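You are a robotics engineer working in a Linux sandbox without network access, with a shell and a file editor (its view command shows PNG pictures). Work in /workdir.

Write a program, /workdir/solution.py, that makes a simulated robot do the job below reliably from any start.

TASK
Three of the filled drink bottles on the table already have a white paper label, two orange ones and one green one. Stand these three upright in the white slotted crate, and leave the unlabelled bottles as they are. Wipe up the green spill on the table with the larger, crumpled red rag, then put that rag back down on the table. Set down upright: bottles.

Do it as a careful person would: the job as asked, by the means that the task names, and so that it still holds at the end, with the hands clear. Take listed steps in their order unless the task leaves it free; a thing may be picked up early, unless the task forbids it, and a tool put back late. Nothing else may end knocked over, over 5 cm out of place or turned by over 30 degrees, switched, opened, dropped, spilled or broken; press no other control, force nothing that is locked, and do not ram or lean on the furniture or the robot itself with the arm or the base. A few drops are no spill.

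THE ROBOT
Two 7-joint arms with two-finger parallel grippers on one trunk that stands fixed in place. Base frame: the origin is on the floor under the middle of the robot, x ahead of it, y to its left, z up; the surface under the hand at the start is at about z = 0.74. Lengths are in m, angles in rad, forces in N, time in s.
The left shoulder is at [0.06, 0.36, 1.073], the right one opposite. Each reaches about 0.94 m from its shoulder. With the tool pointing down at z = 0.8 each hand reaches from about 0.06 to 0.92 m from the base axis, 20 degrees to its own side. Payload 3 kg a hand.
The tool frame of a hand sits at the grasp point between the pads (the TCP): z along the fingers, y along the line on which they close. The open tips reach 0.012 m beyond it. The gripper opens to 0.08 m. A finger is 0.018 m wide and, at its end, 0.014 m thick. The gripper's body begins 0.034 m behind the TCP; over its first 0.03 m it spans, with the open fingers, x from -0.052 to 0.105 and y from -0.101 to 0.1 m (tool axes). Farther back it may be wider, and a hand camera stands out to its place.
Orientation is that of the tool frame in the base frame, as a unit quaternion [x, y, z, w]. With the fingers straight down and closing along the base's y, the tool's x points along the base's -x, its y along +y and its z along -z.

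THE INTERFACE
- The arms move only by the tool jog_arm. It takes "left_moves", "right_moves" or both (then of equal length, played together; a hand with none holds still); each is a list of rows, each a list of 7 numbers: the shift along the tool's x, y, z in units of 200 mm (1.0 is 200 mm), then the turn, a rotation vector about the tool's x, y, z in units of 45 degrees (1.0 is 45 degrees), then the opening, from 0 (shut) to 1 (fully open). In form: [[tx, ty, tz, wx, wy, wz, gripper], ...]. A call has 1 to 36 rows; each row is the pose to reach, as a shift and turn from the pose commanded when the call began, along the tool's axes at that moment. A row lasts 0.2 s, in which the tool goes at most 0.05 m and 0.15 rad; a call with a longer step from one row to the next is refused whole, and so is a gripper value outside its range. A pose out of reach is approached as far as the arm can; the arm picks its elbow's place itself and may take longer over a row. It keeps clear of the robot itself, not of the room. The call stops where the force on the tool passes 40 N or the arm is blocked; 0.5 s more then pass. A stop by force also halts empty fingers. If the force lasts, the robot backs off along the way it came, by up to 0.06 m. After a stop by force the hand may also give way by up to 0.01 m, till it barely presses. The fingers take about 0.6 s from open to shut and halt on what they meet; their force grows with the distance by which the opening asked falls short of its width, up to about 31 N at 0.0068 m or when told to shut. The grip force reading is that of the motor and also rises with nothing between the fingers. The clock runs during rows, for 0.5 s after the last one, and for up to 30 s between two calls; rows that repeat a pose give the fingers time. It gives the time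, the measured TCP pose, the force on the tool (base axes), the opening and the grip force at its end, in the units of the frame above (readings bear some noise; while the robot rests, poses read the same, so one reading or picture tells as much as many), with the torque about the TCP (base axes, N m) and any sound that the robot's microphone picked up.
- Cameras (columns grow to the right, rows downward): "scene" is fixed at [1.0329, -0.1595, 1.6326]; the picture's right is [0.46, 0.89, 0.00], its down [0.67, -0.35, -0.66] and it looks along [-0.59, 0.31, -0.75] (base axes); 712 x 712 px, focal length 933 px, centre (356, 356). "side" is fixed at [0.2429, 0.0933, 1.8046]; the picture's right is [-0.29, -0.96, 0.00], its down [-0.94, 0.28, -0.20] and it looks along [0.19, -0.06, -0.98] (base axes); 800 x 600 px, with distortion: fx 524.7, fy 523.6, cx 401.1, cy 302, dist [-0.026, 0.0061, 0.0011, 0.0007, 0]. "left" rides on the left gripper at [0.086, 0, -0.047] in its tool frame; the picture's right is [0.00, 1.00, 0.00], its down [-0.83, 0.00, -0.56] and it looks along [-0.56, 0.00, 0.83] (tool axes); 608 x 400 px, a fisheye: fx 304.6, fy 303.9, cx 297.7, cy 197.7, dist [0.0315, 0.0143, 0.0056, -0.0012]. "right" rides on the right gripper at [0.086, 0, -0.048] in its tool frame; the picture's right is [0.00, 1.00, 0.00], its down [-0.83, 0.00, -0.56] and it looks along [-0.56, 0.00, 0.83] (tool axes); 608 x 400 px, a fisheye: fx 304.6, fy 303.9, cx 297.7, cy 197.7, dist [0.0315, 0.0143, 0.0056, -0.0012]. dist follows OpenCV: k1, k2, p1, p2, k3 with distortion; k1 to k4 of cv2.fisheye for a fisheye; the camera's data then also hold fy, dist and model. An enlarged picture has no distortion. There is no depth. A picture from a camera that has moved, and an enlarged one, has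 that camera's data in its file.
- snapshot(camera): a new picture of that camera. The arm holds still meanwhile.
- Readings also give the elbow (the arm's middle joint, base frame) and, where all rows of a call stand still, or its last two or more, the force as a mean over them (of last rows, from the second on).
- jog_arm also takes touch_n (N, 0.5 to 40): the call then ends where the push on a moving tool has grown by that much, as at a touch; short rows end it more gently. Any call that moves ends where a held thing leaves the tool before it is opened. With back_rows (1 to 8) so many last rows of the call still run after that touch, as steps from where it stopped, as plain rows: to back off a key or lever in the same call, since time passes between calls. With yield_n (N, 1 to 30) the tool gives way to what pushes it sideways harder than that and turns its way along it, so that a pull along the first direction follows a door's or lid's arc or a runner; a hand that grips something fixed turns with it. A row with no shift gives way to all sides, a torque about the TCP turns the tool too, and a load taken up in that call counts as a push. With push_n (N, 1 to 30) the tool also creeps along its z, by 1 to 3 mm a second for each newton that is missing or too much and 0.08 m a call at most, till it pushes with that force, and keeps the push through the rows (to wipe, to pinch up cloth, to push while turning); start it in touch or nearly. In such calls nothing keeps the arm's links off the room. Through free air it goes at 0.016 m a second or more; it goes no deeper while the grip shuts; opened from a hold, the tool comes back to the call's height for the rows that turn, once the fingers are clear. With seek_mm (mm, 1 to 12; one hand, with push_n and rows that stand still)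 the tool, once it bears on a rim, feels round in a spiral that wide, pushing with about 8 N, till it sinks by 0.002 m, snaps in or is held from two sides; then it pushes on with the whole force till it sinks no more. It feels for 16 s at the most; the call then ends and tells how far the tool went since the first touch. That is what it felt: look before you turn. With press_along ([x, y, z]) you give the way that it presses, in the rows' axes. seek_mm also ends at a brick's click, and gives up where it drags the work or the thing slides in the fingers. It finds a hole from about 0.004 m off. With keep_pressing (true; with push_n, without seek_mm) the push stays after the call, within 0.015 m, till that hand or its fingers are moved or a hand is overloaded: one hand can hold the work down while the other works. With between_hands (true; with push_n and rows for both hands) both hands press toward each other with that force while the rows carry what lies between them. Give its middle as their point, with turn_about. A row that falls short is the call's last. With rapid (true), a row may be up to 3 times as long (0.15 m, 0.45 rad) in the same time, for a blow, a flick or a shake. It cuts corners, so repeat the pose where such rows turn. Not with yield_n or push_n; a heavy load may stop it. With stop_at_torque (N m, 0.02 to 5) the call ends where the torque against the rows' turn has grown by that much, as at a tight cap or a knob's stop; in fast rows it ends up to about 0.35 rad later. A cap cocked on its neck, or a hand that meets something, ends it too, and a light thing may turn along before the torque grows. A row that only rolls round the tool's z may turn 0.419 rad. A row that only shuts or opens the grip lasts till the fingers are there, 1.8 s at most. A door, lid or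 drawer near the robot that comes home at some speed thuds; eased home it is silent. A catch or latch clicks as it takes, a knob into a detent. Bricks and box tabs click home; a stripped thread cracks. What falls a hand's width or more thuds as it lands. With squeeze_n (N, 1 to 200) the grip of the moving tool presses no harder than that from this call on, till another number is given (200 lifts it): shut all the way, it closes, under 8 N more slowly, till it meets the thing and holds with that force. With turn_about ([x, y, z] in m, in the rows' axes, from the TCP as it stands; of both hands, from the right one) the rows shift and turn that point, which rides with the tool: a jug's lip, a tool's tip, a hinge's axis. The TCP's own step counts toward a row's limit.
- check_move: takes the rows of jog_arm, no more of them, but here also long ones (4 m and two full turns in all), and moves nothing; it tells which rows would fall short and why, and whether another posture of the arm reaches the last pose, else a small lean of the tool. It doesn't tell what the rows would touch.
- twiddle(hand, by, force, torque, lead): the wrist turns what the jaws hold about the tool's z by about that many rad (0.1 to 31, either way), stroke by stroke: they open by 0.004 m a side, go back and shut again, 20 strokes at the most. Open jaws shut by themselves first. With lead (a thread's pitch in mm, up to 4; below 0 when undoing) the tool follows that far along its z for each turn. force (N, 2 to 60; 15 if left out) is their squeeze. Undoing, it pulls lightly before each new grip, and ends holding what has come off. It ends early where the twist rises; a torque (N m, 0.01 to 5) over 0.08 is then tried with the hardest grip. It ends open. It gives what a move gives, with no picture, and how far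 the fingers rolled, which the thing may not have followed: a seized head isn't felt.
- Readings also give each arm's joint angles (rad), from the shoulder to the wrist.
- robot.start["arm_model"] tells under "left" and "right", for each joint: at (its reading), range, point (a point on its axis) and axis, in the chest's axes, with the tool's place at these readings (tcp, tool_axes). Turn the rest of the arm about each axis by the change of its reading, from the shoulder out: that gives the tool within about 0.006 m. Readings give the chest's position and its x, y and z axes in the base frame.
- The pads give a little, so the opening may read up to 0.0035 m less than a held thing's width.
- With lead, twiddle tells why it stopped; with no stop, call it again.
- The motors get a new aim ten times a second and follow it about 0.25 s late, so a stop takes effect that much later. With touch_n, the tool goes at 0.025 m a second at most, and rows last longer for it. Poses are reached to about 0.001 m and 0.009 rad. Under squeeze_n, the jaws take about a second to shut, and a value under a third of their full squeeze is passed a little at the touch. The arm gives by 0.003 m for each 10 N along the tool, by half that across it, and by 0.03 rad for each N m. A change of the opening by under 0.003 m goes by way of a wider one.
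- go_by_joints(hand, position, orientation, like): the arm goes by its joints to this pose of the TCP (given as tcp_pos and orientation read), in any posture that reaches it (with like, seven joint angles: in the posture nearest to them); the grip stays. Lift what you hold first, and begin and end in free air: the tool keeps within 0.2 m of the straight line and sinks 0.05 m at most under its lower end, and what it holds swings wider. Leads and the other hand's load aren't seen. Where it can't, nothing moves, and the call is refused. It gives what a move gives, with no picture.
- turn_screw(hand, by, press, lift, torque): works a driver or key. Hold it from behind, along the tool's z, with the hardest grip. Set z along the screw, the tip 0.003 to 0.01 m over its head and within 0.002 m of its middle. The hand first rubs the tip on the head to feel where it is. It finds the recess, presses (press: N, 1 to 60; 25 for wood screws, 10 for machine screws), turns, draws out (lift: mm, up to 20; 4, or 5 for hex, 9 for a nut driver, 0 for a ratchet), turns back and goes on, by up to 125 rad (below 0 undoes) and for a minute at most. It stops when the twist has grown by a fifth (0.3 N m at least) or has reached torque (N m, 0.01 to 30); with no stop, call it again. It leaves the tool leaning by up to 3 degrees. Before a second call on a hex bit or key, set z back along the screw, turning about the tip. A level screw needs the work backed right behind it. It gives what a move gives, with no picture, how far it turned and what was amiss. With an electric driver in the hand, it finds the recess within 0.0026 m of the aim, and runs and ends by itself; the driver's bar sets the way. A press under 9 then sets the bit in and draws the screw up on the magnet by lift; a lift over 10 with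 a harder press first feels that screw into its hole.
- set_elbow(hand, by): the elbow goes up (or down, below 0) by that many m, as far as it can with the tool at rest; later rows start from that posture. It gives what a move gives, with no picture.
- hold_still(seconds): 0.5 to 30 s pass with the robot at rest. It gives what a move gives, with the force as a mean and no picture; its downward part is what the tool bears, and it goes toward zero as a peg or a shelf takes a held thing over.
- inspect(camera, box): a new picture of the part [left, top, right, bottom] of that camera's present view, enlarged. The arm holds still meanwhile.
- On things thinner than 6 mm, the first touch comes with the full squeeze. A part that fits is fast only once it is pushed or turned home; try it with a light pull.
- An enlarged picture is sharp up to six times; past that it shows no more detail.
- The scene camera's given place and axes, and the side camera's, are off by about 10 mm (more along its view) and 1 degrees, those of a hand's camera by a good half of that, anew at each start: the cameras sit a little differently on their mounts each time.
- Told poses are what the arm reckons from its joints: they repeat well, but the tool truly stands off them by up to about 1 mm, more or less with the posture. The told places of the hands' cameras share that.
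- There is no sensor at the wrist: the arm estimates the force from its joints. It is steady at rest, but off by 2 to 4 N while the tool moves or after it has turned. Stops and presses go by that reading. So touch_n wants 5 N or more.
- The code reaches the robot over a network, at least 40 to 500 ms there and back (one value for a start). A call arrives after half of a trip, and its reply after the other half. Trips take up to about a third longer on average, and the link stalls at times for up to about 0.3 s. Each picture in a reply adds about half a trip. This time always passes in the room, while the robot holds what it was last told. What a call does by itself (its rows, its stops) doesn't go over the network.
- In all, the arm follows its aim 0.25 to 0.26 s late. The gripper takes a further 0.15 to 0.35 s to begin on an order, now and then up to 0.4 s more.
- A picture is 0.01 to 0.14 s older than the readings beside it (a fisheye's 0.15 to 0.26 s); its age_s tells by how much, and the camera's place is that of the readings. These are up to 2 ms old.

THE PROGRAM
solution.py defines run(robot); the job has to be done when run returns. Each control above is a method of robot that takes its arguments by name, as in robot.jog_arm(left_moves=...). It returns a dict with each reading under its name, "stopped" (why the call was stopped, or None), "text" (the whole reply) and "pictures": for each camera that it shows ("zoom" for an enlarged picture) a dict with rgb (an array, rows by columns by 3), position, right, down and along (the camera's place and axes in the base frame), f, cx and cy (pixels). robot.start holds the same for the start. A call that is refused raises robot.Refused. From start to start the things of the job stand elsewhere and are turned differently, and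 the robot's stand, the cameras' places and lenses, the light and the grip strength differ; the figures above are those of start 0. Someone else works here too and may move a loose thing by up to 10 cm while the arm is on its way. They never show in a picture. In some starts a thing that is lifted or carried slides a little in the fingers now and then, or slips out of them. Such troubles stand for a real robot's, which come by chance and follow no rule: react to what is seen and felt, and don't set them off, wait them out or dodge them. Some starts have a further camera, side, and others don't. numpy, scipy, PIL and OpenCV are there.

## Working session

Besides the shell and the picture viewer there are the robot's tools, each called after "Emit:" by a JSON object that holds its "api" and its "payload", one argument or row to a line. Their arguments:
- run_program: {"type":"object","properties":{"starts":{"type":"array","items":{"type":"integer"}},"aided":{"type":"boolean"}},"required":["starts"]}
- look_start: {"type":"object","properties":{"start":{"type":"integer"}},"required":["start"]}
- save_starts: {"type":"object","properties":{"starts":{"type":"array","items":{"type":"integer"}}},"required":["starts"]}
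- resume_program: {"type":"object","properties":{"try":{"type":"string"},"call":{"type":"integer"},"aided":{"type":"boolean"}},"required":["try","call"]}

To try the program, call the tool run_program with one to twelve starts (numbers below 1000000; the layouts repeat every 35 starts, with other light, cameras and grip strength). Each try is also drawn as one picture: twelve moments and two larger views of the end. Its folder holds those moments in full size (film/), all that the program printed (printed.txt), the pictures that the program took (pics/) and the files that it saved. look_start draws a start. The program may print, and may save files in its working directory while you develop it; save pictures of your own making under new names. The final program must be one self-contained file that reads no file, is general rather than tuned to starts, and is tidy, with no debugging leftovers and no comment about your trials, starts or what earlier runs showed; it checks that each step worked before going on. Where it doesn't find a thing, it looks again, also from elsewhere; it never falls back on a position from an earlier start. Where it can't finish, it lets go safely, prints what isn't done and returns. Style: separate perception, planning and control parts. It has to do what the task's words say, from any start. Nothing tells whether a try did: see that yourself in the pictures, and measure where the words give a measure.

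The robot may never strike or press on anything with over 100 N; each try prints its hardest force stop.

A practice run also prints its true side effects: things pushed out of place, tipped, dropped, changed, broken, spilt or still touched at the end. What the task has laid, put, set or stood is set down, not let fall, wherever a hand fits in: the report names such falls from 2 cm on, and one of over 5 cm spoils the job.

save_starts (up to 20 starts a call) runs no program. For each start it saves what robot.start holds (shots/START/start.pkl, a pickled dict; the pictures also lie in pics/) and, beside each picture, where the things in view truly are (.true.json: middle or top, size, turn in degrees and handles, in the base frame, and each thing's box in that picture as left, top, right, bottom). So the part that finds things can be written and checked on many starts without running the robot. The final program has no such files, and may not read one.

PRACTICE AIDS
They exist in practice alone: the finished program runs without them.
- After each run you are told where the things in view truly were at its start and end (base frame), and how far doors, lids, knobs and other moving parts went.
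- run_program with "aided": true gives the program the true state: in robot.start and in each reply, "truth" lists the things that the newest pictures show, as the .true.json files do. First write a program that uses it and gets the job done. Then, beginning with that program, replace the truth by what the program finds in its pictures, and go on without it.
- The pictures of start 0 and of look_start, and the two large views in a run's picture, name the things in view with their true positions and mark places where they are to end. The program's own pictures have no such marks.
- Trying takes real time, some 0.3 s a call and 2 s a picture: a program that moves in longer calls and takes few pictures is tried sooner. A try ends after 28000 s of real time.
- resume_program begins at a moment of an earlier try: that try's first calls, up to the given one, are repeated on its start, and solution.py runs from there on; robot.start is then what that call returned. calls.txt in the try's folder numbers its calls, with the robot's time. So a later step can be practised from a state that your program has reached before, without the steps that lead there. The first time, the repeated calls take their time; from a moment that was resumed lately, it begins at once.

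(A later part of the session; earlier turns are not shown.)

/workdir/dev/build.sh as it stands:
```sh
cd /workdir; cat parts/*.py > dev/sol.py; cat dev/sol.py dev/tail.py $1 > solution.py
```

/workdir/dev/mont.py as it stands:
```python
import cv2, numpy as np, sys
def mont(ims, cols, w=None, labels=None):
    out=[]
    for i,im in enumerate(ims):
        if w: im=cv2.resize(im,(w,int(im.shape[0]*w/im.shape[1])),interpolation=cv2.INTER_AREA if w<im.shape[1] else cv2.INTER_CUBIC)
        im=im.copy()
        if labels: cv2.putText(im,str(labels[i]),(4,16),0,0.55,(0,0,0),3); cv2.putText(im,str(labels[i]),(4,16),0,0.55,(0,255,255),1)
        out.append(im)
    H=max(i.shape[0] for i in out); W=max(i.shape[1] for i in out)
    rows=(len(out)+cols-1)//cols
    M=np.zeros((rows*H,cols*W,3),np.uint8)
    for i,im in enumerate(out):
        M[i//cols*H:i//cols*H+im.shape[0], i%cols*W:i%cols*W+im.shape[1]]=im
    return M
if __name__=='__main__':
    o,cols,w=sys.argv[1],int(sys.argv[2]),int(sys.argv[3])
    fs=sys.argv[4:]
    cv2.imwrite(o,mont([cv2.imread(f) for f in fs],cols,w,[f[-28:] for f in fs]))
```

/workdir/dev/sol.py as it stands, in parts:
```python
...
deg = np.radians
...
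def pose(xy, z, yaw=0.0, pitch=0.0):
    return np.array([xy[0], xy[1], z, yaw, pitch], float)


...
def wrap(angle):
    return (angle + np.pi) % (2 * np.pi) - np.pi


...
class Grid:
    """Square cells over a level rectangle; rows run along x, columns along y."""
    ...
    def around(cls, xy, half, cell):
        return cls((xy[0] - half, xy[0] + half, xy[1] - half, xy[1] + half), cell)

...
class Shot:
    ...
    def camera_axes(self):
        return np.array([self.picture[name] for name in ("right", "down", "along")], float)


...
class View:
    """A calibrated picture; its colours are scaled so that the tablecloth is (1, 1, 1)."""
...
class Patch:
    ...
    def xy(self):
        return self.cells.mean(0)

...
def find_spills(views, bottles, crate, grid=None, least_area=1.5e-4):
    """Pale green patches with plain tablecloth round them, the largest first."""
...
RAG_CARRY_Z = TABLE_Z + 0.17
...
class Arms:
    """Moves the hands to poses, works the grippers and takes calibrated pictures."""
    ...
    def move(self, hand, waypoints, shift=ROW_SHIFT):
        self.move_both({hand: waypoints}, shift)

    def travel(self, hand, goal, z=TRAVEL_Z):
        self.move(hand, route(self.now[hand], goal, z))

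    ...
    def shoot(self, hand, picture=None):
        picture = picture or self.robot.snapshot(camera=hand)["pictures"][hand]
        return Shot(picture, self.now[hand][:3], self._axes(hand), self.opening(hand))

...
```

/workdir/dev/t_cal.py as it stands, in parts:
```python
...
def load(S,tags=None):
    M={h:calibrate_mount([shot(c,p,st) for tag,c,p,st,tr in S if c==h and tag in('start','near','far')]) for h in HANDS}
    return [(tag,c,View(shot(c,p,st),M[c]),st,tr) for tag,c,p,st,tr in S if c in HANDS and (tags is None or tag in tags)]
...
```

```bash
cd /workdir && f(){ sed 's/  */ /g; s/, /,/g; s/stopped in row/SR/; s/the force on the tool//' | cut -c1-190; }; echo 108; grep -B3 -A3 "push_n" runs/008_start108/printed.txt | f | head -24; echo 131; grep -B2 -A0 "push_n" runs/008_start131/printed.txt | f; echo; grep -h "push_n" runs/00[78]*/printed.txt | f | cut -c1-130
```

```text
108
# 78 check every row is in reach
# 79 t 156.1 right 16 [0.3543,-0.2241,0.7832] y34 p0 F [-1.3,-1.0,1.5] op 0.0041 2.1 
# 80 t 158.6 right 8 {'touch_n': 6.0} [0.3567,-0.2239,0.7539] y34 p0 F [-1.5,1.0,1.8] op 0.0041 2.7 SR 8 (right hand):  changed by as much as was asked; the commanded pose now l 
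# 81 t 164.0 right 31 {'push_n': 5.0} [0.391,-0.2002,0.7541] y34 p-0 F [-2.0,1.8,2.7] op 0.0041 2.3 SR 23 (right hand):  passed its limit at 40 N (the readings are from after th 
Looking again: the wiping was cut short (SR 23 (right hand):  passed its limit at 40 N (the readings are from after the stop); the commanded pose is now the measured one).
# 82 t 168.7 right 19 [0.5331,-0.0405,1.069] y110 p0 F [1.2,1.9,-0.4] op 0.0041 2.8 
# 83 t 176.7 right 36 {'touch_n': 6.0} [0.5326,-0.0409,0.8906] y110 p-0 F [-0.8,0.5,1.9] op 0.0041 2.9 
--
# 106 check every row is in reach
# 107 t 228.6 right 10 [0.3938,-0.1547,0.7823] y94 p0 F [-0.4,0.2,-1.1] op 0.0044 20.8 
# 108 t 231.1 right 8 {'touch_n': 6.0} [0.3947,-0.1546,0.7543] y94 p-0 F [0.6,-0.2,2.9] op 0.0044 21.3 SR 8 (right hand):  changed by as much as was asked; the commanded pose now l 
# 109 t 234.7 right 14 {'push_n': 5.0} [0.3395,-0.1469,0.7542] y94 p-0 F [5.1,-0.9,5.3] op 0.0044 20.7 
# 110 t 236.7 right 6 [0.339,-0.1468,0.9086] y94 p-0 F [1.0,1.0,-1.7] op 0.0044 20.4 
# 111 snap 34 expect_rag right
# 112 check every row is in reach
131
# 87 t 164.9 right 10 [0.5102,-0.2149,0.7824] y111 p0 F [-2.3,-0.1,-0.8] op 0.0038 7.8 
# 88 t 167.2 right 8 {'touch_n': 6.0} [0.5102,-0.2144,0.7543] y111 p0 F [1.3,0.4,3.0] op 0.0038 8.1 SR 8 (right hand):  changed by as much as was asked; the commanded pose now l 
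# 89 t 171.0 right 30 {'push_n': 5.0} [0.4405,-0.2113,0.7545] y111 p0 F [-1.0,0.6,3.6] op 0.0038 8.5 SR 16 (right hand):  passed its limit at 40 N (the readings are from after th 
--
# 116 t 228.7 right 11 [0.4979,-0.2451,0.7816] y81 p-0 F [-0.2,1.4,-1.8] op 0.0036 26.9 
# 117 t 231.0 right 8 {'touch_n': 6.0} [0.4984,-0.2439,0.7538] y81 p0 F [0.6,-0.9,1.7] op 0.0036 27.0 SR 8 (right hand):  changed by as much as was asked; the commanded pose now l 
# 118 t 234.2 right 28 {'push_n': 5.0} [0.4074,-0.2039,0.7533] y81 p0 F [-2.2,-0.4,15.3] op 0.0036 26.8 SR 13 (right hand):  passed its limit at 40 N (the readings are from after th 
--
# 153 t 299.4 right 10 [0.4975,-0.2439,0.781] y81 p-0 F [-0.6,0.0,-0.4] op 0.0032 26.6 
# 154 t 301.8 right 8 {'touch_n': 6.0} [0.4992,-0.2443,0.7529] y81 p-0 F [0.7,1.3,0.0] op 0.0032 26.6 SR 8 (right hand):  changed by as much as was asked; the commanded pose now l 
# 155 t 304.8 right 28 {'push_n': 5.0} [0.3972,-0.2032,0.7526] y82 p-0 F [0.5,2.6,1.3] op 0.0032 27.0 SR 12 (right hand):  passed its limit at 40 N (the readings are from after th 
--
# 181 t 360.9 right 12 [0.4978,-0.2437,0.782] y81 p-0 F [0.1,1.5,1.8] op 0.0032 27.1 
# 182 t 363.0 right 8 {'touch_n': 6.0} [0.4978,-0.2439,0.7526] y81 p-0 F [-0.2,0.5,-1.1] op 0.0032 26.3 SR 8 (right hand):  passed its limit at 40 N (the readings are from after the 
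# 183 t 364.2 right 28 {'push_n': 5.0} [0.489,-0.2425,0.7526] y81 p-0 F [-0.7,0.1,0.5] op 0.0032 26.8 SR 3 (right hand):  passed its limit at 40 N (the readings are from after the 
--
# 218 t 431.3 right 12 [0.4973,-0.2453,0.7833] y81 p-0 F [0.8,-0.3,0.8] op 0.0032 27.3 
# 219 t 433.5 right 8 {'touch_n': 6.0} [0.4981,-0.2447,0.7524] y81 p-0 F [-2.8,1.7,5.4] op 0.0032 27.4 SR 8 (right hand):  passed its limit at 40 N (the readings are from after the 
# 220 t 434.6 right 28 {'push_n': 5.0} [0.4933,-0.2434,0.7525] y81 p-0 F [-1.6,1.7,3.0] op 0.0032 27.4 SR 2 (right hand):  passed its limit at 40 N (the readings are from after the 
--
# 246 t 496.3 right 11 [0.5094,-0.2143,0.7823] y111 p-0 F [1.6,0.9,0.6] op 0.0047 8.1 
# 247 t 498.5 right 8 {'touch_n': 6.0} [0.5105,-0.214,0.755] y111 p-0 F [0.6,-1.1,-0.1] op 0.0049 8.4 SR 8 (right hand):  changed by as much as was asked; the commanded pose now l 
# 248 t 505.2 right 30 {'push_n': 5.0} [0.3913,-0.1983,0.7546] y111 p0 F [2.6,0.6,5.0] op 0.0047 7.8 

# 78 t 139.3 right 31 {'push_n': 5.0} [0.3389,-0.0968,0.7545] y35 p-0 F [2.4,-0.4,10.4] op 0.0037 7.8 
# 81 t 152.4 right 30 {'push_n': 5.0} [0.4446,-0.2403,0.7546] y103 p-0 F [2.0,1.5,4.1] op 0.0032 6.9 
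# 90 t 172.6 right 31 {'push_n': 5.0} [0.3457,-0.1461,0.754] y28 p0 F [1.5,0.6,2.9] op 0.004 7.4 
# 77 t 154.1 right 28 {'push_n': 5.0} [0.3473,-0.1495,0.7544] y27 p-0 F [-0.1,-2.0,7.3] op 0.0032 11.7 
# 86 t 167.8 right 29 {'push_n': 5.0} [0.3492,-0.1434,0.7544] y28 p-0 F [0.3,-2.1,3.5] op 0.0032 12.6 
# 86 t 160.6 right 31 {'push_n': 5.0} [0.3389,-0.0951,0.7545] y35 p-0 F [4.2,-2.2,5.9] op 0.0033 10.8 
# 81 t 164.0 right 31 {'push_n': 5.0} [0.391,-0.2002,0.7541] y34 p-0 F [-2.0,1.8,2.7] op 0.0041 2.3 SR 23 (right hand):  passed it
# 109 t 234.7 right 14 {'push_n': 5.0} [0.3395,-0.1469,0.7542] y94 p-0 F [5.1,-0.9,5.3] op 0.0044 20.7 
# 77 t 137.8 right 29 {'push_n': 5.0} [0.344,-0.1458,0.754] y28 p-0 F [1.7,-0.6,4.2] op 0.0025 12.1 
# 75 t 132.9 right 33 {'push_n': 5.0} [0.3472,-0.1505,0.7546] y26 p0 F [1.3,-2.7,3.7] op 0.0039 28.6 
# 79 t 154.4 left 30 {'push_n': 5.0} [0.4051,-0.2627,0.7545] y-65 p0 F [-2.3,-1.3,4.7] op 0.0034 9.0 
# 89 t 171.0 right 30 {'push_n': 5.0} [0.4405,-0.2113,0.7545] y111 p0 F [-1.0,0.6,3.6] op 0.0038 8.5 SR 16 (right hand):  passed i
# 118 t 234.2 right 28 {'push_n': 5.0} [0.4074,-0.2039,0.7533] y81 p0 F [-2.2,-0.4,15.3] op 0.0036 26.8 SR 13 (right hand):  passe
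# 155 t 304.8 right 28 {'push_n': 5.0} [0.3972,-0.2032,0.7526] y82 p-0 F [0.5,2.6,1.3] op 0.0032 27.0 SR 12 (right hand):  passed 
# 183 t 364.2 right 28 {'push_n': 5.0} [0.489,-0.2425,0.7526] y81 p-0 F [-0.7,0.1,0.5] op 0.0032 26.8 SR 3 (right hand):  passed i
# 220 t 434.6 right 28 {'push_n': 5.0} [0.4933,-0.2434,0.7525] y81 p-0 F [-1.6,1.7,3.0] op 0.0032 27.4 SR 2 (right hand):  passed 
# 248 t 505.2 right 30 {'push_n': 5.0} [0.3913,-0.1983,0.7546] y111 p0 F [2.6,0.6,5.0] op 0.0047 7.8 
# 111 t 235.8 right 30 {'push_n': 5.0} [0.3961,-0.1393,0.7546] y102 p0 F [1.0,-0.3,3.5] op 0.0035 11.8 
# 109 t 213.6 right 27 {'push_n': 5.0} [0.3987,-0.1392,0.7542] y102 p-0 F [1.7,0.5,4.2] op 0.0038 10.5 
# 86 t 156.4 right 28 {'push_n': 5.0} [0.4298,-0.3608,0.7534] y8 p0 F [-1.7,0.7,4.3] op 0.0035 5.4 SR 21 (right hand):  passed its
# 114 t 217.2 right 17 {'push_n': 5.0} [0.4461,-0.2515,0.7535] y-59 p1 F [-1.8,0.1,1.3] op 0.0032 21.8 
```

View /workdir/runs/008_start131/film.png

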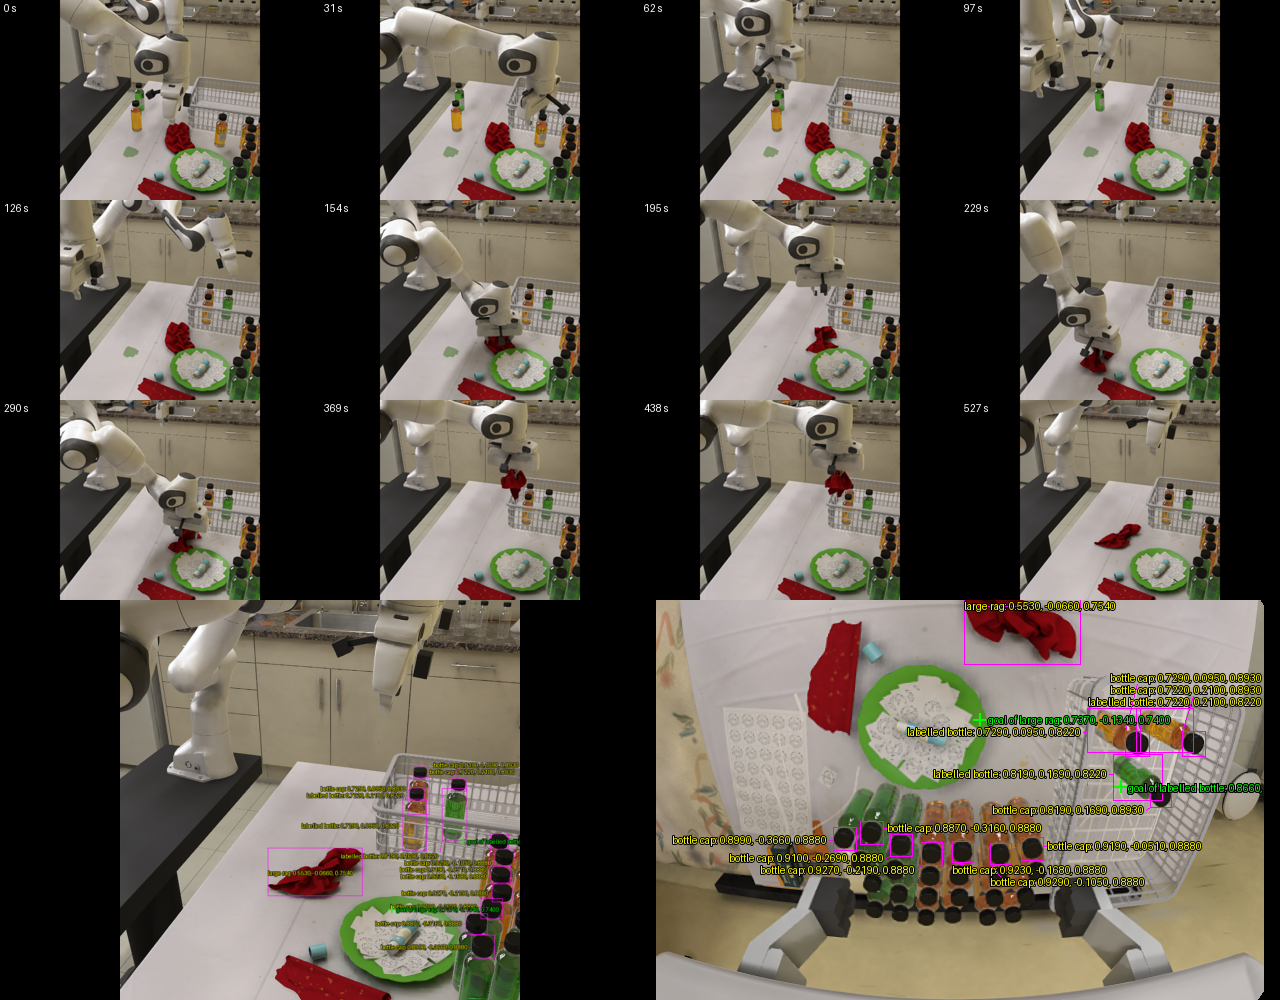

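```bash
cd /workdir && sed -n 70,78p runs/007_start70/calls.txt | cut -c1-150; cat > dev/x_wipe.py <<'EOF'

def _run(robot):
    a=Arms(robot); a.asked_opening['right']=0.0; a.now['right'][3]=wrap(a.now['right'][3])
    sp=np.array([0.347,-0.16]); yaw=deg(100)
    def peek():
        a.travel('right',pose((0.30,-0.42),1.0,yaw),RAG_CARRY_Z)
        a.travel('left',pose((0.40,-0.05),1.02,deg(-30),deg(25))); s=a.shoot('left'); a.travel('left',pose((0.40,0.25),1.05,deg(-30),deg(25)))
        v=View(s,(np.eye(3),s.camera_axes@(s.tcp-s.picture['position'])))
        print('SPILL',[(p.xy.round(3),round(p.area*1e4,1)) for p in find_spills([v],[],None,Grid.around(sp,0.12,0.002),0.2e-4)])
    peek()
    for z in (0.79,0.772,0.762,0.757):
        print('Z',z)
        a.travel('right',pose(sp+[0.045,0],0.80,yaw),RAG_CARRY_Z)
        a.move('right',[pose(sp+[0.045,0],z,yaw),pose(sp-[0.045,0],z,yaw)],0.012)
        peek()
EOF
sh dev/build.sh dev/x_wipe.py
```

```text
70 116.3 s jog_arm
71 118.6 s jog_arm
72 124.2 s jog_arm
73 126.2 s jog_arm
74 126.3 s snapshot
75 126.5 s check_move
76 130.3 s jog_arm
77 132.5 s jog_arm
78 139.3 s jog_arm
```

Emit:
{"api": "resume_program", "payload": {
  "try": "007_start70",
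  "call": 73
}}

```text
start 70: the program ran to its end; ended at 191 s after 28 calls; force stops 0; side effects: bunched rag is still touched; picture: runs/009_start70/film.png
truly, at the start (base frame, m): labelled bottle middle [0.291, 0.057, 0.817], turned 49.0 degrees; white crate top [0.766, 0.221, 0.745], turned -90.0 degrees; labelled bottle middle [0.386, 0.227, 0.817], turned 102.0 degrees; labelled bottle middle [0.689, -0.014, 0.817], turned 177.0 degrees; large rag middle [0.528, -0.01, 0.751], its own corners [[0.488, 0.087, 0.74], [0.545, -0.105, 0.74], [0.597, -0.085, 0.74], [0.542, 0.089, 0.74]], 43% lying open; white work table top [0.637, -0.084, 0.74], turned -90.0 degrees; bottle cap middle [0.787, -0.266, 0.888], turned 98.0 degrees; bottle cap middle [0.799, -0.316, 0.888], turned -54.0 degrees; bottle cap middle [0.81, -0.219, 0.888], turned 159.0 degrees; bottle cap middle [0.827, -0.169, 0.888], turned -17.0 degrees; bottle cap middle [0.849, -0.294, 0.888], turned -151.0 degrees; drink bottle middle [0.787, -0.266, 0.817], turned 98.0 degrees; paper label middle [0.656, -0.27, 0.75], its own corners [[0.63, -0.258, 0.747], [0.643, -0.294, 0.757], [0.681, -0.282, 0.755], [0.668, -0.245, 0.744]], 100% lying open; paper label middle [0.646, -0.257, 0.749], its own corners [[0.674, -0.254, 0.749], [0.643, -0.23, 0.743], [0.618, -0.26, 0.749], [0.649, -0.285, 0.755]], 100% lying open; glue tip middle [0.654, -0.205, 0.756], slid to 0.0 (shut -0.005, open 0.01); paper label middle [0.681, -0.264, 0.75], its own corners [[0.709, -0.268, 0.754], [0.686, -0.237, 0.744], [0.654, -0.261, 0.746], [0.677, -0.291, 0.757]], 100% lying open
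truly, at the end (base frame, m): labelled bottle middle [0.622, 0.146, 0.822], turned 51.0 degrees; white crate top [0.766, 0.221, 0.745], turned -90.0 degrees; labelled bottle middle [0.599, 0.259, 0.822], turned 98.0 degrees; labelled bottle middle [0.717, 0.145, 0.822], turned 175.0 degrees; large rag middle [0.302, -0.412, 0.96], its own corners [[0.283, -0.399, 0.859], [0.259, -0.484, 0.968], [0.354, -0.418, 0.957], [0.282, -0.39, 0.866]], 18% lying open; white work table top [0.637, -0.084, 0.74], turned -90.0 degrees; bottle cap middle [0.599, 0.259, 0.893], turned 98.0 degrees; bottle cap middle [0.622, 0.146, 0.893], turned 51.0 degrees; glue cap middle [0.511, -0.271, 0.753], turned -57.0 degrees; bottle cap middle [0.717, 0.145, 0.893], turned 175.0 degrees; small rag middle [0.555, -0.343, 0.742], its own corners [[0.452, -0.347, 0.74], [0.474, -0.343, 0.743], [0.639, -0.387, 0.744], [0.62, -0.415, 0.74]], 69% lying open; paper strip middle [0.601, -0.431, 0.74], its own corners [[0.612, -0.424, 0.741], [0.572, -0.434, 0.74], [0.574, -0.441, 0.74], [0.628, -0.431, 0.741]], 100% lying open; paper label middle [0.603, -0.232, 0.749], its own corners [[0.615, -0.207, 0.746], [0.578, -0.219, 0.752], [0.592, -0.256, 0.757], [0.628, -0.245, 0.746]], 100% lying open; paper label middle [0.606, -0.237, 0.748], its own corners [[0.633, -0.244, 0.744], [0.612, -0.21, 0.743], [0.579, -0.231, 0.751], [0.601, -0.265, 0.753]], 100% lying open; paper label middle [0.595, -0.219, 0.748], its own corners [[0.571, -0.204, 0.751], [0.581, -0.243, 0.753], [0.619, -0.233, 0.746], [0.609, -0.194, 0.745]], 100% lying open; paper label middle [0.587, -0.206, 0.748], its own corners [[0.566, -0.188, 0.753], [0.57, -0.228, 0.753], [0.609, -0.224, 0.746], [0.604, -0.184, 0.743]], 100%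 lying open
truly, parts that move: glue tip slides from -5 (shut) to 10 (open) mm: 0 at the start, 0 to 0 on the way, 0 at the end
```

```bash
cd /workdir; f(){ sed 's/  */ /g; s/, /,/g; s/stopped in row/SR/; s/the force on the tool//' | cut -c1-190; }; grep -v "left\|snap" runs/009_start70/printed.txt | f; ls runs/009_start70/pics; python3 - <<'EOF'
import sys,glob,cv2; sys.path.insert(0,'dev')
from mont import mont
fs=sorted(glob.glob('runs/009_start70/pics/*left.png'))[-5:]
cv2.imwrite('out/m1.png',mont([cv2.imread(f)[0:260,100:400] for f in fs],5,300))
EOF
```

```text
# 1 t 129.9 right 13 [0.3009,-0.4198,1.0004] y100 p0 F [-2.2,0.4,-0.2] op 0.0039 8.5 
SPILL [(array([ 0.35 ,-0.164]),np.float64(32.9))]
Z 0.79
# 5 t 139.2 right 11 [0.3915,-0.1599,0.8007] y100 p0 F [-1.2,2.1,3.6] op 0.0039 7.8 
# 6 t 141.6 right 9 [0.3022,-0.1598,0.7898] y100 p0 F [-2.5,-0.2,1.5] op 0.0039 8.6 
# 7 t 144.9 right 11 [0.3004,-0.4203,0.9992] y100 p-0 F [-0.3,-0.1,0.8] op 0.0037 8.5 
SPILL [(array([ 0.349,-0.16 ]),np.float64(35.7))]
Z 0.772
# 11 t 152.4 right 11 [0.3922,-0.1598,0.8011] y100 p-0 F [0.5,0.1,0.7] op 0.0037 8.6 
# 12 t 155.2 right 11 [0.3024,-0.1611,0.771] y100 p0 F [-2.4,-2.2,0.4] op 0.0037 7.9 
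# 13 t 158.0 right 11 [0.3004,-0.4194,1.0006] y100 p-0 F [-1.4,-1.7,1.0] op 0.0037 8.5 
SPILL [(array([ 0.331,-0.173]),np.float64(17.2))]
Z 0.762
# 17 t 166.3 right 11 [0.3922,-0.1598,0.7994] y100 p-0 F [-1.9,-0.4,-0.7] op 0.0037 8.5 
# 18 t 169.3 right 12 [0.3025,-0.161,0.7621] y100 p-0 F [-1.2,-1.9,1.3] op 0.0037 7.8 
# 19 t 172.1 right 11 [0.2997,-0.4189,1.001] y100 p-0 F [-1.3,0.2,2.6] op 0.0037 7.6 
SPILL []
Z 0.757
# 23 t 180.4 right 11 [0.392,-0.1595,0.8002] y100 p0 F [-1.5,-1.2,1.7] op 0.0037 7.7 
# 24 t 183.4 right 12 [0.3019,-0.1606,0.7568] y100 p-0 F [-0.6,-0.6,-0.6] op 0.0037 8.1 
# 25 t 186.2 right 11 [0.299,-0.4198,1.0002] y100 p-0 F [-1.6,-0.9,1.1] op 0.0037 8.2 
SPILL []
 
094_left.json
094_left.png
101_left.json
101_left.png
109_left.json
109_left.png
116_left.json
116_left.png
123_left.json
123_left.png
```

View /workdir/out/m1.png

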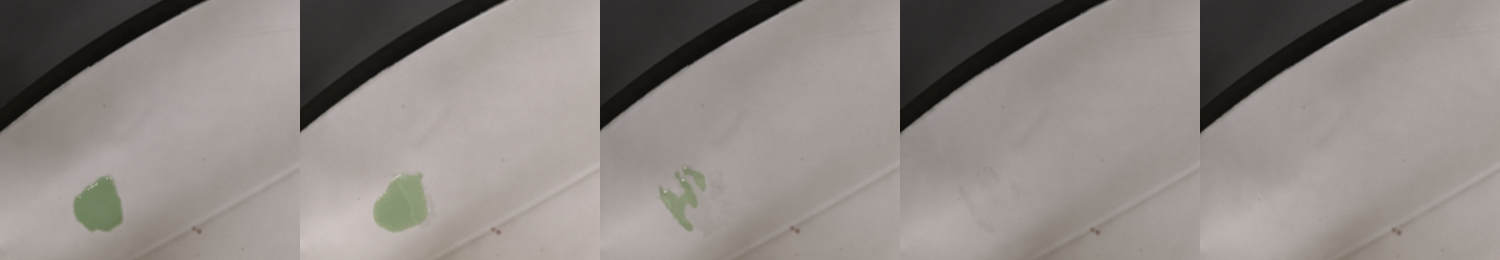

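```bash
cd /workdir && cat > dev/f.sh <<'EOF'
sed 's/  */ /g; s/, /,/g; s/stopped in row/SR/; s/the force on the tool//; s/np.float64//g; s/changed by as much.*/touch/; s/every row is in reach/ok/' | cut -c1-${1:-190}
EOF
echo 115; grep -v "snap.*look_around" runs/008_start115/printed.txt | sed -n '7,200p' | grep -v "touch_n\| 1 \[" | head -90 | sh dev/f.sh 150 | sed 's/F \[.*op/op/'
```

```text
115
# scene Crate(xy=array([0.862,0.173]),yaw=(-0.005235987755982988)) 30 [([0.792,-0.057],'orange',12,0.077),([0.574,0.234],'orange',0,0.398),([0.496,0.2
# examine [0.574 0.234] orange 0
# 10 t 13.9 right 10 [0.4194,-0.4203,1.1486] y0 p-0 op 0.0801 0.0 
# 11 check ok
# 12 t 16.4 left 8 [0.6903,0.394,1.0098] y-50 p-0 op 0.0801 0.1 
# 13 snap 6 examine left
# 14 check ok
# 15 t 18.1 left 3 [0.7,0.3014,1.0089] y-58 p0 op 0.0801 0.0 
# 16 snap 7 examine left
# 17 check ok
# 18 t 21.8 left 11 [0.6406,0.0611,0.9645] y-114 p40 op 0.0801 0.1 
# 19 snap 8 examine left
# examined 3 4
# examine [ 1.113 -0.241] orange 0
# 20 t 26.4 left 18 [0.4212,0.421,1.1503] y-0 p-0 op 0.0801 0.0 
# 21 check ok
# 22 t 31.7 right 22 [0.8261,-0.2215,1.0297] y151 p31 op 0.0801 0.2 
# 23 t 33.9 right 7 [0.9387,-0.1679,0.9647] y-168 p40 op 0.0801 0.0 
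# 24 snap 9 examine right
# examined 0 72
# examine [ 0.972 -0.037] orange 0
# 25 check ok
# 26 t 37.0 right 8 [0.7989,0.0274,0.966] y-152 p40 op 0.0801 0.0 
# 27 snap 10 examine right
# examined 0 53
# examine [ 0.93 -0.106] orange 0
# examined 0 33
# examine [ 0.918 -0.052] orange 0
# examined 0 42
# examine [ 1.035 -0.232] orange 0
# examined 0 72
# examine [ 1.113 -0.112] orange 0
# examined 0 72
# examine [ 0.924 -0.169] orange 0
# 28 check ok
# 29 t 41.0 right 10 [0.6892,-0.2727,0.964] y157 p40 op 0.0801 0.1 
# 30 snap 11 examine right
# examined 0 22
# 31 check ok
# 32 t 44.1 right 8 [0.793,-0.0575,0.9667] y172 p20 op 0.0549 0.1 
# 33 snap 12 grip_cap right
# 34 t 45.7 right 3 [0.7877,-0.0582,0.9235] y172 p20 op 0.0549 0.2 
# 36 t 50.0 right 1 [0.7879,-0.0577,0.8825] y172 p20 op 0.0315 33.7 
# 37 t 52.6 right 10 [0.7212,0.0956,1.0706] y-160 p20 op 0.0315 33.9 
# 38 snap 13 stand_in_crate right
# 41 t 63.7 right 1 [0.7203,0.0974,0.8878] y-160 p20 op 0.0546 0.0 
# 42 t 65.4 right 5 [0.7197,0.0967,0.995] y-160 p20 op 0.0546 0.1 
# 43 snap 14 stand_in_crate right
# 44 t 71.1 right 22 [0.5022,-0.2765,1.1096] y55 p6 op 0.0546 0.1 
# 45 t 73.4 right 8 [0.4201,-0.4203,1.1507] y-0 p-0 op 0.0546 0.1 
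# 46 check ok
# 47 t 76.0 left 8 [0.4959,0.2065,0.9645] y-4 p-0 op 0.0549 0.0 
# 48 snap 15 grip_cap left
# 49 t 77.6 left 3 [0.4981,0.2063,0.923] y-4 p0 op 0.0549 0.0 
# 51 t 81.8 left 1 [0.4989,0.2062,0.8834] y-5 p-0 op 0.0315 33.4 
# 52 t 85.5 left 11 [0.7203,0.2116,1.0701] y2 p0 op 0.0315 33.1 
# 53 snap 16 stand_in_crate left
# 56 t 97.0 left 1 [0.7198,0.211,0.8888] y2 p-0 op 0.0546 0.1 
# 57 t 98.7 left 5 [0.7193,0.2113,0.9966] y2 p-0 op 0.0546 0.0 
# 58 snap 17 stand_in_crate left
# 59 t 100.2 left 1 [0.7193,0.2113,0.9967] y2 p-0 op 0.0794 0.1 
# 60 t 101.5 right 1 [0.4199,-0.4199,1.1504] y-0 p-0 op 0.0794 0.0 
# 61 t 104.3 left 10 [0.6994,0.1799,1.2196] y-0 p7 op 0.0794 0.1 
# 61 t 104.3 right 10 [0.7003,-0.1789,1.2186] y-0 p7 op 0.0794 0.1 
# 64 t 106.6 left 5 [0.5495,0.2591,1.1805] y0 p20 op 0.0794 0.1 
# 64 t 106.6 right 5 [0.5499,-0.2611,1.1798] y-0 p20 op 0.0794 0.0 
# 67 t 108.8 left 5 [0.3805,0.2189,1.2203] y0 p22 op 0.0794 0.1 
# 67 t 108.8 right 5 [0.3802,-0.2206,1.2199] y-0 p22 op 0.0794 0.0 
# scene Crate(xy=array([0.8615,0.173 ]),yaw=(-0.007853981633974482)) 30 [([0.719,0.099],'orange',17,0.15),([0.574,0.235],'orange',3,0.399),([0.717,0.2
# examine [0.574 0.235] orange 3
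# 70 t 113.9 right 6 [0.4198,-0.4196,1.1497] y0 p0 op 0.0794 0.2 
# 71 check ok
# 72 t 116.9 left 11 [0.6898,0.3941,1.0103] y-50 p0 op 0.0794 0.0 
# 73 snap 24 examine left
# 74 check ok
# 75 t 118.7 left 3 [0.6997,0.3022,1.0094] y-58 p-0 op 0.0794 0.1 
# 76 snap 25 examine left
# 77 check ok
# 78 t 122.3 left 11 [0.6394,0.0618,0.9662] y-114 p40 op 0.0794 0.0 
# 79 snap 26 examine left
# examined 3 3
# examine [ 0.927 -0.106] orange 0
# examined 0 29
# examine [ 1.113 -0.112] orange 0
# examined 0 72
# examine [ 1.11 -0.238] orange 0
# 80 t 127.2 left 18 [0.4205,0.4201,1.1493] y0 p-0 op 0.0794 0.1 
# 81 check ok
# 82 t 132.7 right 22 [0.8241,-0.219,1.0288] y151 p31 op 0.0794 0.1 
# 83 t 134.9 right 7 [0.9352,-0.165,0.9664] y-167 p40 op 0.0794 0.0 
```

```bash
cd /workdir && grep -v "snap.*look_around" runs/008_start115/printed.txt | sed -n '/^# 84 /,$p' | head -24 | sh dev/f.sh 170 ; cat > dev/sh.py <<'EOF'
import sys,pickle,cv2,numpy as np; sys.path.insert(0,'dev')
from mont import mont
# sh.py cols width run:idx,idx ...
ims=[];lb=[]
for a in sys.argv[3:]:
    r,idx=a.split(':'); S=pickle.load(open('runs/'+r+'/shots.pkl','rb'))
    for i in idx.split(','):
        s=S[int(i)]; ims.append(s[2]['rgb'][...,::-1]); lb.append('%s %s %s %s'%(r[4:],i,s[0],s[1]))
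cv2.imwrite('out/m1.png',mont(ims,int(sys.argv[1]),int(sys.argv[2]),lb))
EOF
python3 dev/sh.py 3 520 008_start115:6,7,8,9,0,13
```

```text
# 84 snap 27 examine right
# examined 0 72
# examine [ 0.918 -0.052] orange 0
# 85 check ok
# 86 t 138.2 right 9 [0.7461,0.0124,0.9635] y-151 p40 F [-0.6,1.7,0.6] op 0.0794 0.0 
# 87 snap 28 examine right
# 88 t 143.7 right 22 [0.5174,-0.2897,1.1039] y62 p12 F [0.2,0.0,1.0] op 0.0794 0.0 
# 89 t 146.1 right 9 [0.4202,-0.4201,1.1507] y-0 p0 F [1.6,-0.9,2.1] op 0.0794 0.1 
# 90 check ok
# 91 t 151.4 left 22 [0.654,-0.0763,1.0319] y-149 p31 F [-1.8,-1.2,-7.1] op 0.0794 0.0 
# 92 t 153.6 left 7 [0.7184,-0.2114,0.9658] y170 p40 F [0.6,-1.9,-8.1] op 0.0794 0.0 
# 93 snap 29 examine left
# examined 0 28
# examine [ 0.969 -0.034] orange 0
# examined 0 50
# examine [ 1.032 -0.229] orange 0
# examined 0 72
# examine [ 0.924 -0.169] orange 0
# examined 0 22
Looking again: no further labelled bottle (orange) is seen.
# 94 t 155.3 left 2 [0.7181,-0.2114,0.9959] y170 p40 F [-0.2,-2.6,-8.1] op 0.0794 0.0 
# 95 t 157.0 left 22 [0.7158,-0.1668,1.0221] y-169 p36 F [-0.5,-3.1,-7.4] op 0.0794 0.0 
# 95 t 157.0 right 22 [0.524,-0.3306,1.1768] y0 p2 F [0.7,-2.7,1.2] op 0.0794 0.1 
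# 96 jog_arm REFUSED row 1 steps farther than a row can; nothing moved
```

View /workdir/out/m1.png

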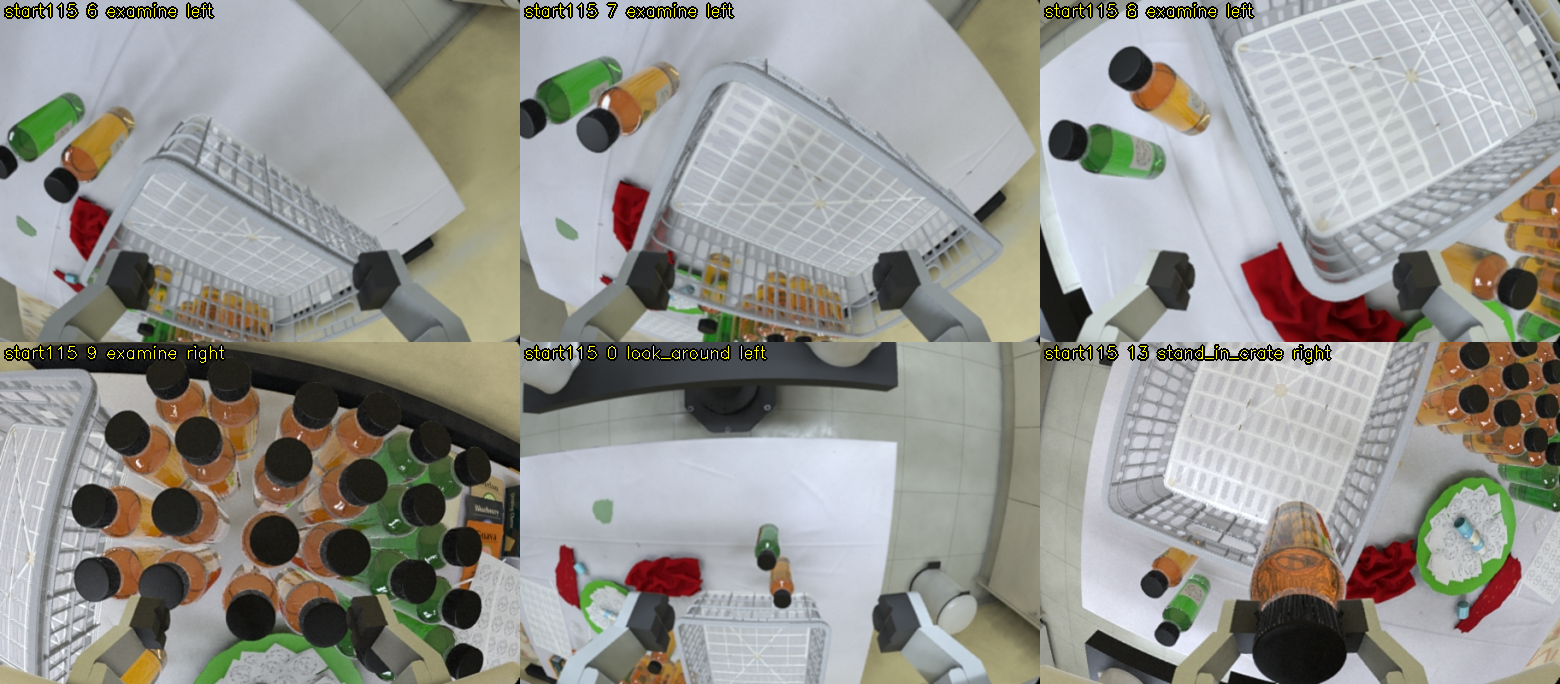

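```bash
cd /workdir && sed -n '/^# 96 /,$p' runs/008_start115/printed.txt | grep "^#" | head -22 | sh dev/f.sh 120 | sed 's/ op .*//'; echo 121; grep -A8 "stand_in_crate" runs/008_start121/printed.txt | grep -B3 -A3 -m2 "fall" | sh dev/f.sh 200; grep "snap.*stand_in" runs/008_start121/printed.txt | head -6; echo 134;  grep -B4 -A1 "Looking" runs/008_start134/printed.txt | sh dev/f.sh 200; grep "snap.*stand_in" runs/008_start134/printed.txt;  echo 107; grep -B1 "snap.*stand_in" runs/008_start107/printed.txt | sh dev/f.sh 80
```

```text
# 96 jog_arm REFUSED row 1 steps farther than a row can; nothing moved
# 97 t 158.2 left 22 [0.715,-0.1537,1.0296] y-161 p35 F [1.3,-1.8,-8.3]
# 97 t 158.2 right 22 [0.5235,-0.3311,1.1767] y0 p2 F [0.5,-2.6,0.9]
# 98 jog_arm REFUSED row 1 steps farther than a row can; nothing moved
# 99 t 159.3 left 22 [0.7141,-0.1388,1.0388] y-155 p34 F [-1.5,-5.4,-7.9]
# 99 t 159.3 right 22 [0.5254,-0.3295,1.1771] y0 p2 F [0.6,-1.9,0.9]
# 100 jog_arm REFUSED row 1 steps farther than a row can; nothing moved
# 101 t 160.4 left 22 [0.7138,-0.1242,1.0476] y-148 p33 F [-0.9,-2.3,-8.2]
# 101 t 160.4 right 22 [0.5311,-0.3247,1.1787] y-0 p3 F [-0.3,-2.0,1.9]
# 102 t 162.0 left 21 [0.7134,-0.1105,1.0555] y-141 p31 F [-0.1,-1.4,-5.9]
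# 102 t 162.0 right 21 [0.5428,-0.3138,1.1819] y-0 p3 F [0.1,-1.9,2.9]
# 103 t 163.0 left 20 [0.7129,-0.0979,1.0618] y-134 p31 F [-0.5,-3.3,-5.3]
# 103 t 163.0 right 20 [0.5534,-0.3052,1.1838] y0 p3 F [0.5,-1.7,2.9]
# 104 t 163.9 left 20 [0.7131,-0.0977,1.0618] y-134 p30 F [0.1,-2.0,-6.3]
# 104 t 163.9 right 20 [0.5592,-0.2999,1.1854] y0 p3 F [1.4,-2.9,2.3]
# 105 t 164.8 left 20 [0.7131,-0.0976,1.062] y-134 p31 F [0.8,-2.0,-6.8]
# 105 t 164.8 right 20 [0.5592,-0.3,1.1854] y0 p3 F [1.2,-3.0,2.2]
# 106 t 165.7 left 20 [0.7131,-0.0976,1.062] y-134 p30 F [1.5,-1.9,-7.0]
# 106 t 165.7 right 20 [0.5592,-0.3,1.1855] y0 p3 F [1.3,-2.8,2.3]
# 107 t 166.5 left 20 [0.7131,-0.0976,1.062] y-134 p30 F [1.2,-2.0,-6.3]
# 107 t 166.5 right 20 [0.5592,-0.3,1.1854] y0 p3 F [1.3,-2.8,2.4]
# 108 t 167.4 left 20 [0.7131,-0.0976,1.062] y-134 p30 F [1.0,-2.1,-6.2]
121
# 26 snap 9 stand_in_crate right
# 31 snap 10 stand_in_crate right
# 41 snap 12 stand_in_crate left
# 46 snap 13 stand_in_crate left
# 54 snap 15 stand_in_crate left
# 79 snap 23 stand_in_crate left
134
# 54 t 102.4 left 1 [0.3677,0.3218,0.8826] y158 p-12 F [0.3,-0.1,0.7] op 0.032 31.1 
# 55 t 107.7 left 22 [0.6607,0.3073,1.0705] y-83 p-12 F [0.9,-0.2,-2.9] op 0.032 31.1 
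# 56 t 110.3 left 9 [0.817,0.3,1.0701] y-20 p-12 F [0.4,-1.8,-4.3] op 0.032 30.8 
# 57 snap 17 stand_in_crate left
Looking again: found no way to reach into the crate.
# 58 t 116.5 left 22 [0.4367,0.3178,1.0697] y-174 p-12 F [0.9,-0.4,-2.1] op 0.032 30.9 
# 30 snap 11 stand_in_crate left
# 35 snap 12 stand_in_crate left
# 43 snap 14 stand_in_crate left
# 48 snap 15 stand_in_crate left
# 57 snap 17 stand_in_crate left
# 83 snap 25 stand_in_crate left
# 88 snap 26 stand_in_crate left
107
# 28 t 44.9 left 9 [0.6692,0.1454,1.0707] y-124 p-0 F [0.4,1.0,-2.3] op 0.0319 4
# 29 snap 10 stand_in_crate left
--
# 33 t 57.9 left 5 [0.6696,0.1458,0.9974] y-124 p-0 F [-0.5,-0.5,-0.2] op 0.055 
# 34 snap 11 stand_in_crate left
--
# 41 t 69.8 left 11 [0.6226,0.299,1.07] y-127 p0 F [0.4,1.7,-1.7] op 0.0317 41.8
# 42 snap 13 stand_in_crate left
--
# 44 t 71.7 left 1 [0.6257,0.3001,1.0698] y-126 p0 F [-1.2,1.5,-2.9] op 0.0317 4
# 45 snap 14 stand_in_crate left
--
# 49 t 84.5 left 5 [0.6262,0.3005,0.9965] y-126 p0 F [-0.8,-0.2,-1.5] op 0.0546 
# 50 snap 15 stand_in_crate left
--
# 57 t 97.9 left 13 [0.5804,0.2233,1.0697] y-120 p-0 F [-0.2,0.1,-3.4] op 0.0317
# 58 snap 17 stand_in_crate left
--
# 62 t 110.8 left 5 [0.5777,0.2245,0.9973] y-120 p0 F [-1.8,-1.9,-2.5] op 0.0548
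# 63 snap 18 stand_in_crate left
```

```bash
cd /workdir && python3 dev/sh.py 3 520 008_start121:15 008_start134:17 008_start107:13,14,17,18; grep -B12 "^# 54 " runs/008_start134/printed.txt | sh dev/f.sh 100
```

```text
# 42 t 77.2 left 14 [0.7297,0.2586,1.0699] y156 p-0 F [0.5,0.3,-3.2] op 0.0316 31.1 
# 43 snap 14 stand_in_crate left
# 44 t 86.8 left 36 {'touch_n': 6.0} [0.7289,0.2622,0.8907] y156 p0 F [-0.5,0.3,-2.4] op 0.0316 30.9
# 45 t 88.2 left 3 {'touch_n': 6.0} [0.7288,0.2606,0.8888] y157 p-0 F [0.5,-0.6,-1.4] op 0.0316 31.1
# 46 t 89.7 left 1 [0.7283,0.2598,0.8885] y157 p0 F [0.0,-1.1,1.1] op 0.0546 0.1 
# 47 t 91.5 left 5 [0.7288,0.2603,0.9967] y157 p0 F [-0.3,-0.2,-0.1] op 0.0546 0.1 
# 48 snap 15 stand_in_crate left
# 49 check ok
# 50 t 95.8 left 12 [0.3641,0.3225,0.9656] y158 p-12 F [-0.2,-0.4,-0.2] op 0.0546 0.0 
# 51 snap 16 grip_cap left
# 52 t 97.9 left 3 [0.3678,0.3199,0.9233] y158 p-12 F [-0.6,-0.8,0.4] op 0.0546 0.0 
# 53 t 100.5 left 9 {'touch_n': 6.0} [0.3676,0.322,0.8827] y158 p-12 F [0.4,-0.4,0.3] op 0.0546 0.0 
# 54 t 102.4 left 1 [0.3677,0.3218,0.8826] y158 p-12 F [0.3,-0.1,0.7] op 0.032 31.1 
```

View /workdir/out/m1.png

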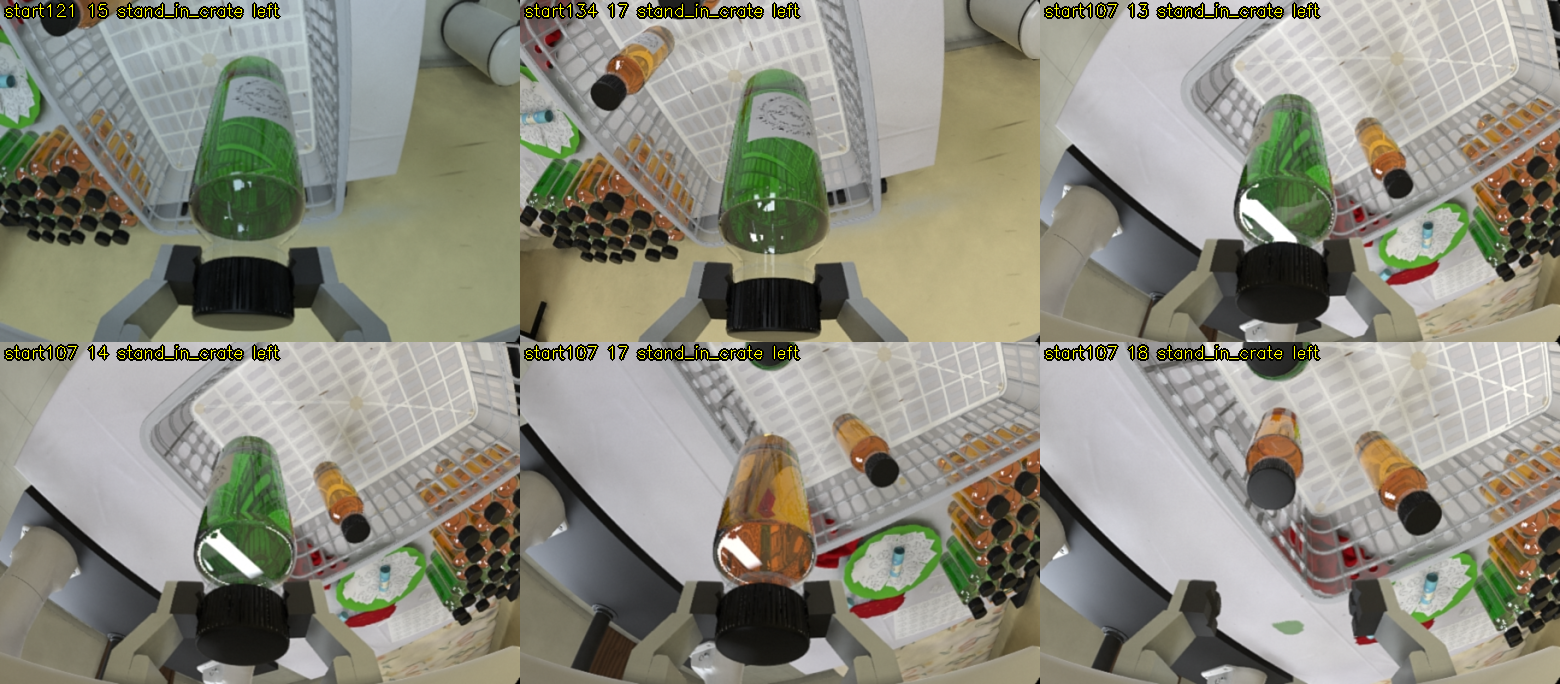

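```bash
cd /workdir && ls shots/10 shots/10/pics; python3 - <<'EOF'
import json,glob
for n in range(35):
    T={}
    for f in glob.glob(f'shots/{n}/pics/*.true.json'):
        J=json.load(open(f)); J=J if isinstance(J,list) else J.get('things',J)
        for t in J:
            if t['name'] in('labelled bottle','white crate'): T[(t['name'],tuple(t.get('centre',t.get('top'))))]=t
    if n==10: print(list(T.values())[:2])
    print(n,len(T),end='; ')
EOF
```

```text
shots/10:
pics
start.pkl

shots/10/pics:
000_left.json
000_left.png
000_left.true.json
000_right.json
000_right.png
000_right.true.json
000_scene.json
000_scene.png
000_scene.true.json
000_side.json
000_side.png
000_side.true.json
0 4; 1 4; 2 4; 3 4; 4 4; 5 4; 6 4; 7 4; 8 4; 9 4; [{'name': 'labelled bottle', 'centre': [0.576, 0.234, 0.817], 'size': [0.05, 0.048, 0.154], 'yaw': 89.0, 'tilt': 0, 'foot_top_z': [0.74, 0.894], 'box': [284, 107, 333, 176]}, {'name': 'white crate', 'top': [0.866, 0.171, 0.745], 'size': [0.264, 0.402], 'yaw': -90.0}]
10 4; 11 4; 12 4; 13 4; 14 4; 15 4; 16 4; 17 4; 18 4; 19 4; 20 4; 21 4; 22 4; 23 4; 24 4; 25 4; 26 4; 27 4; 28 4; 29 4; 30 4; 31 4; 32 4; 33 4; 34 4; 
```

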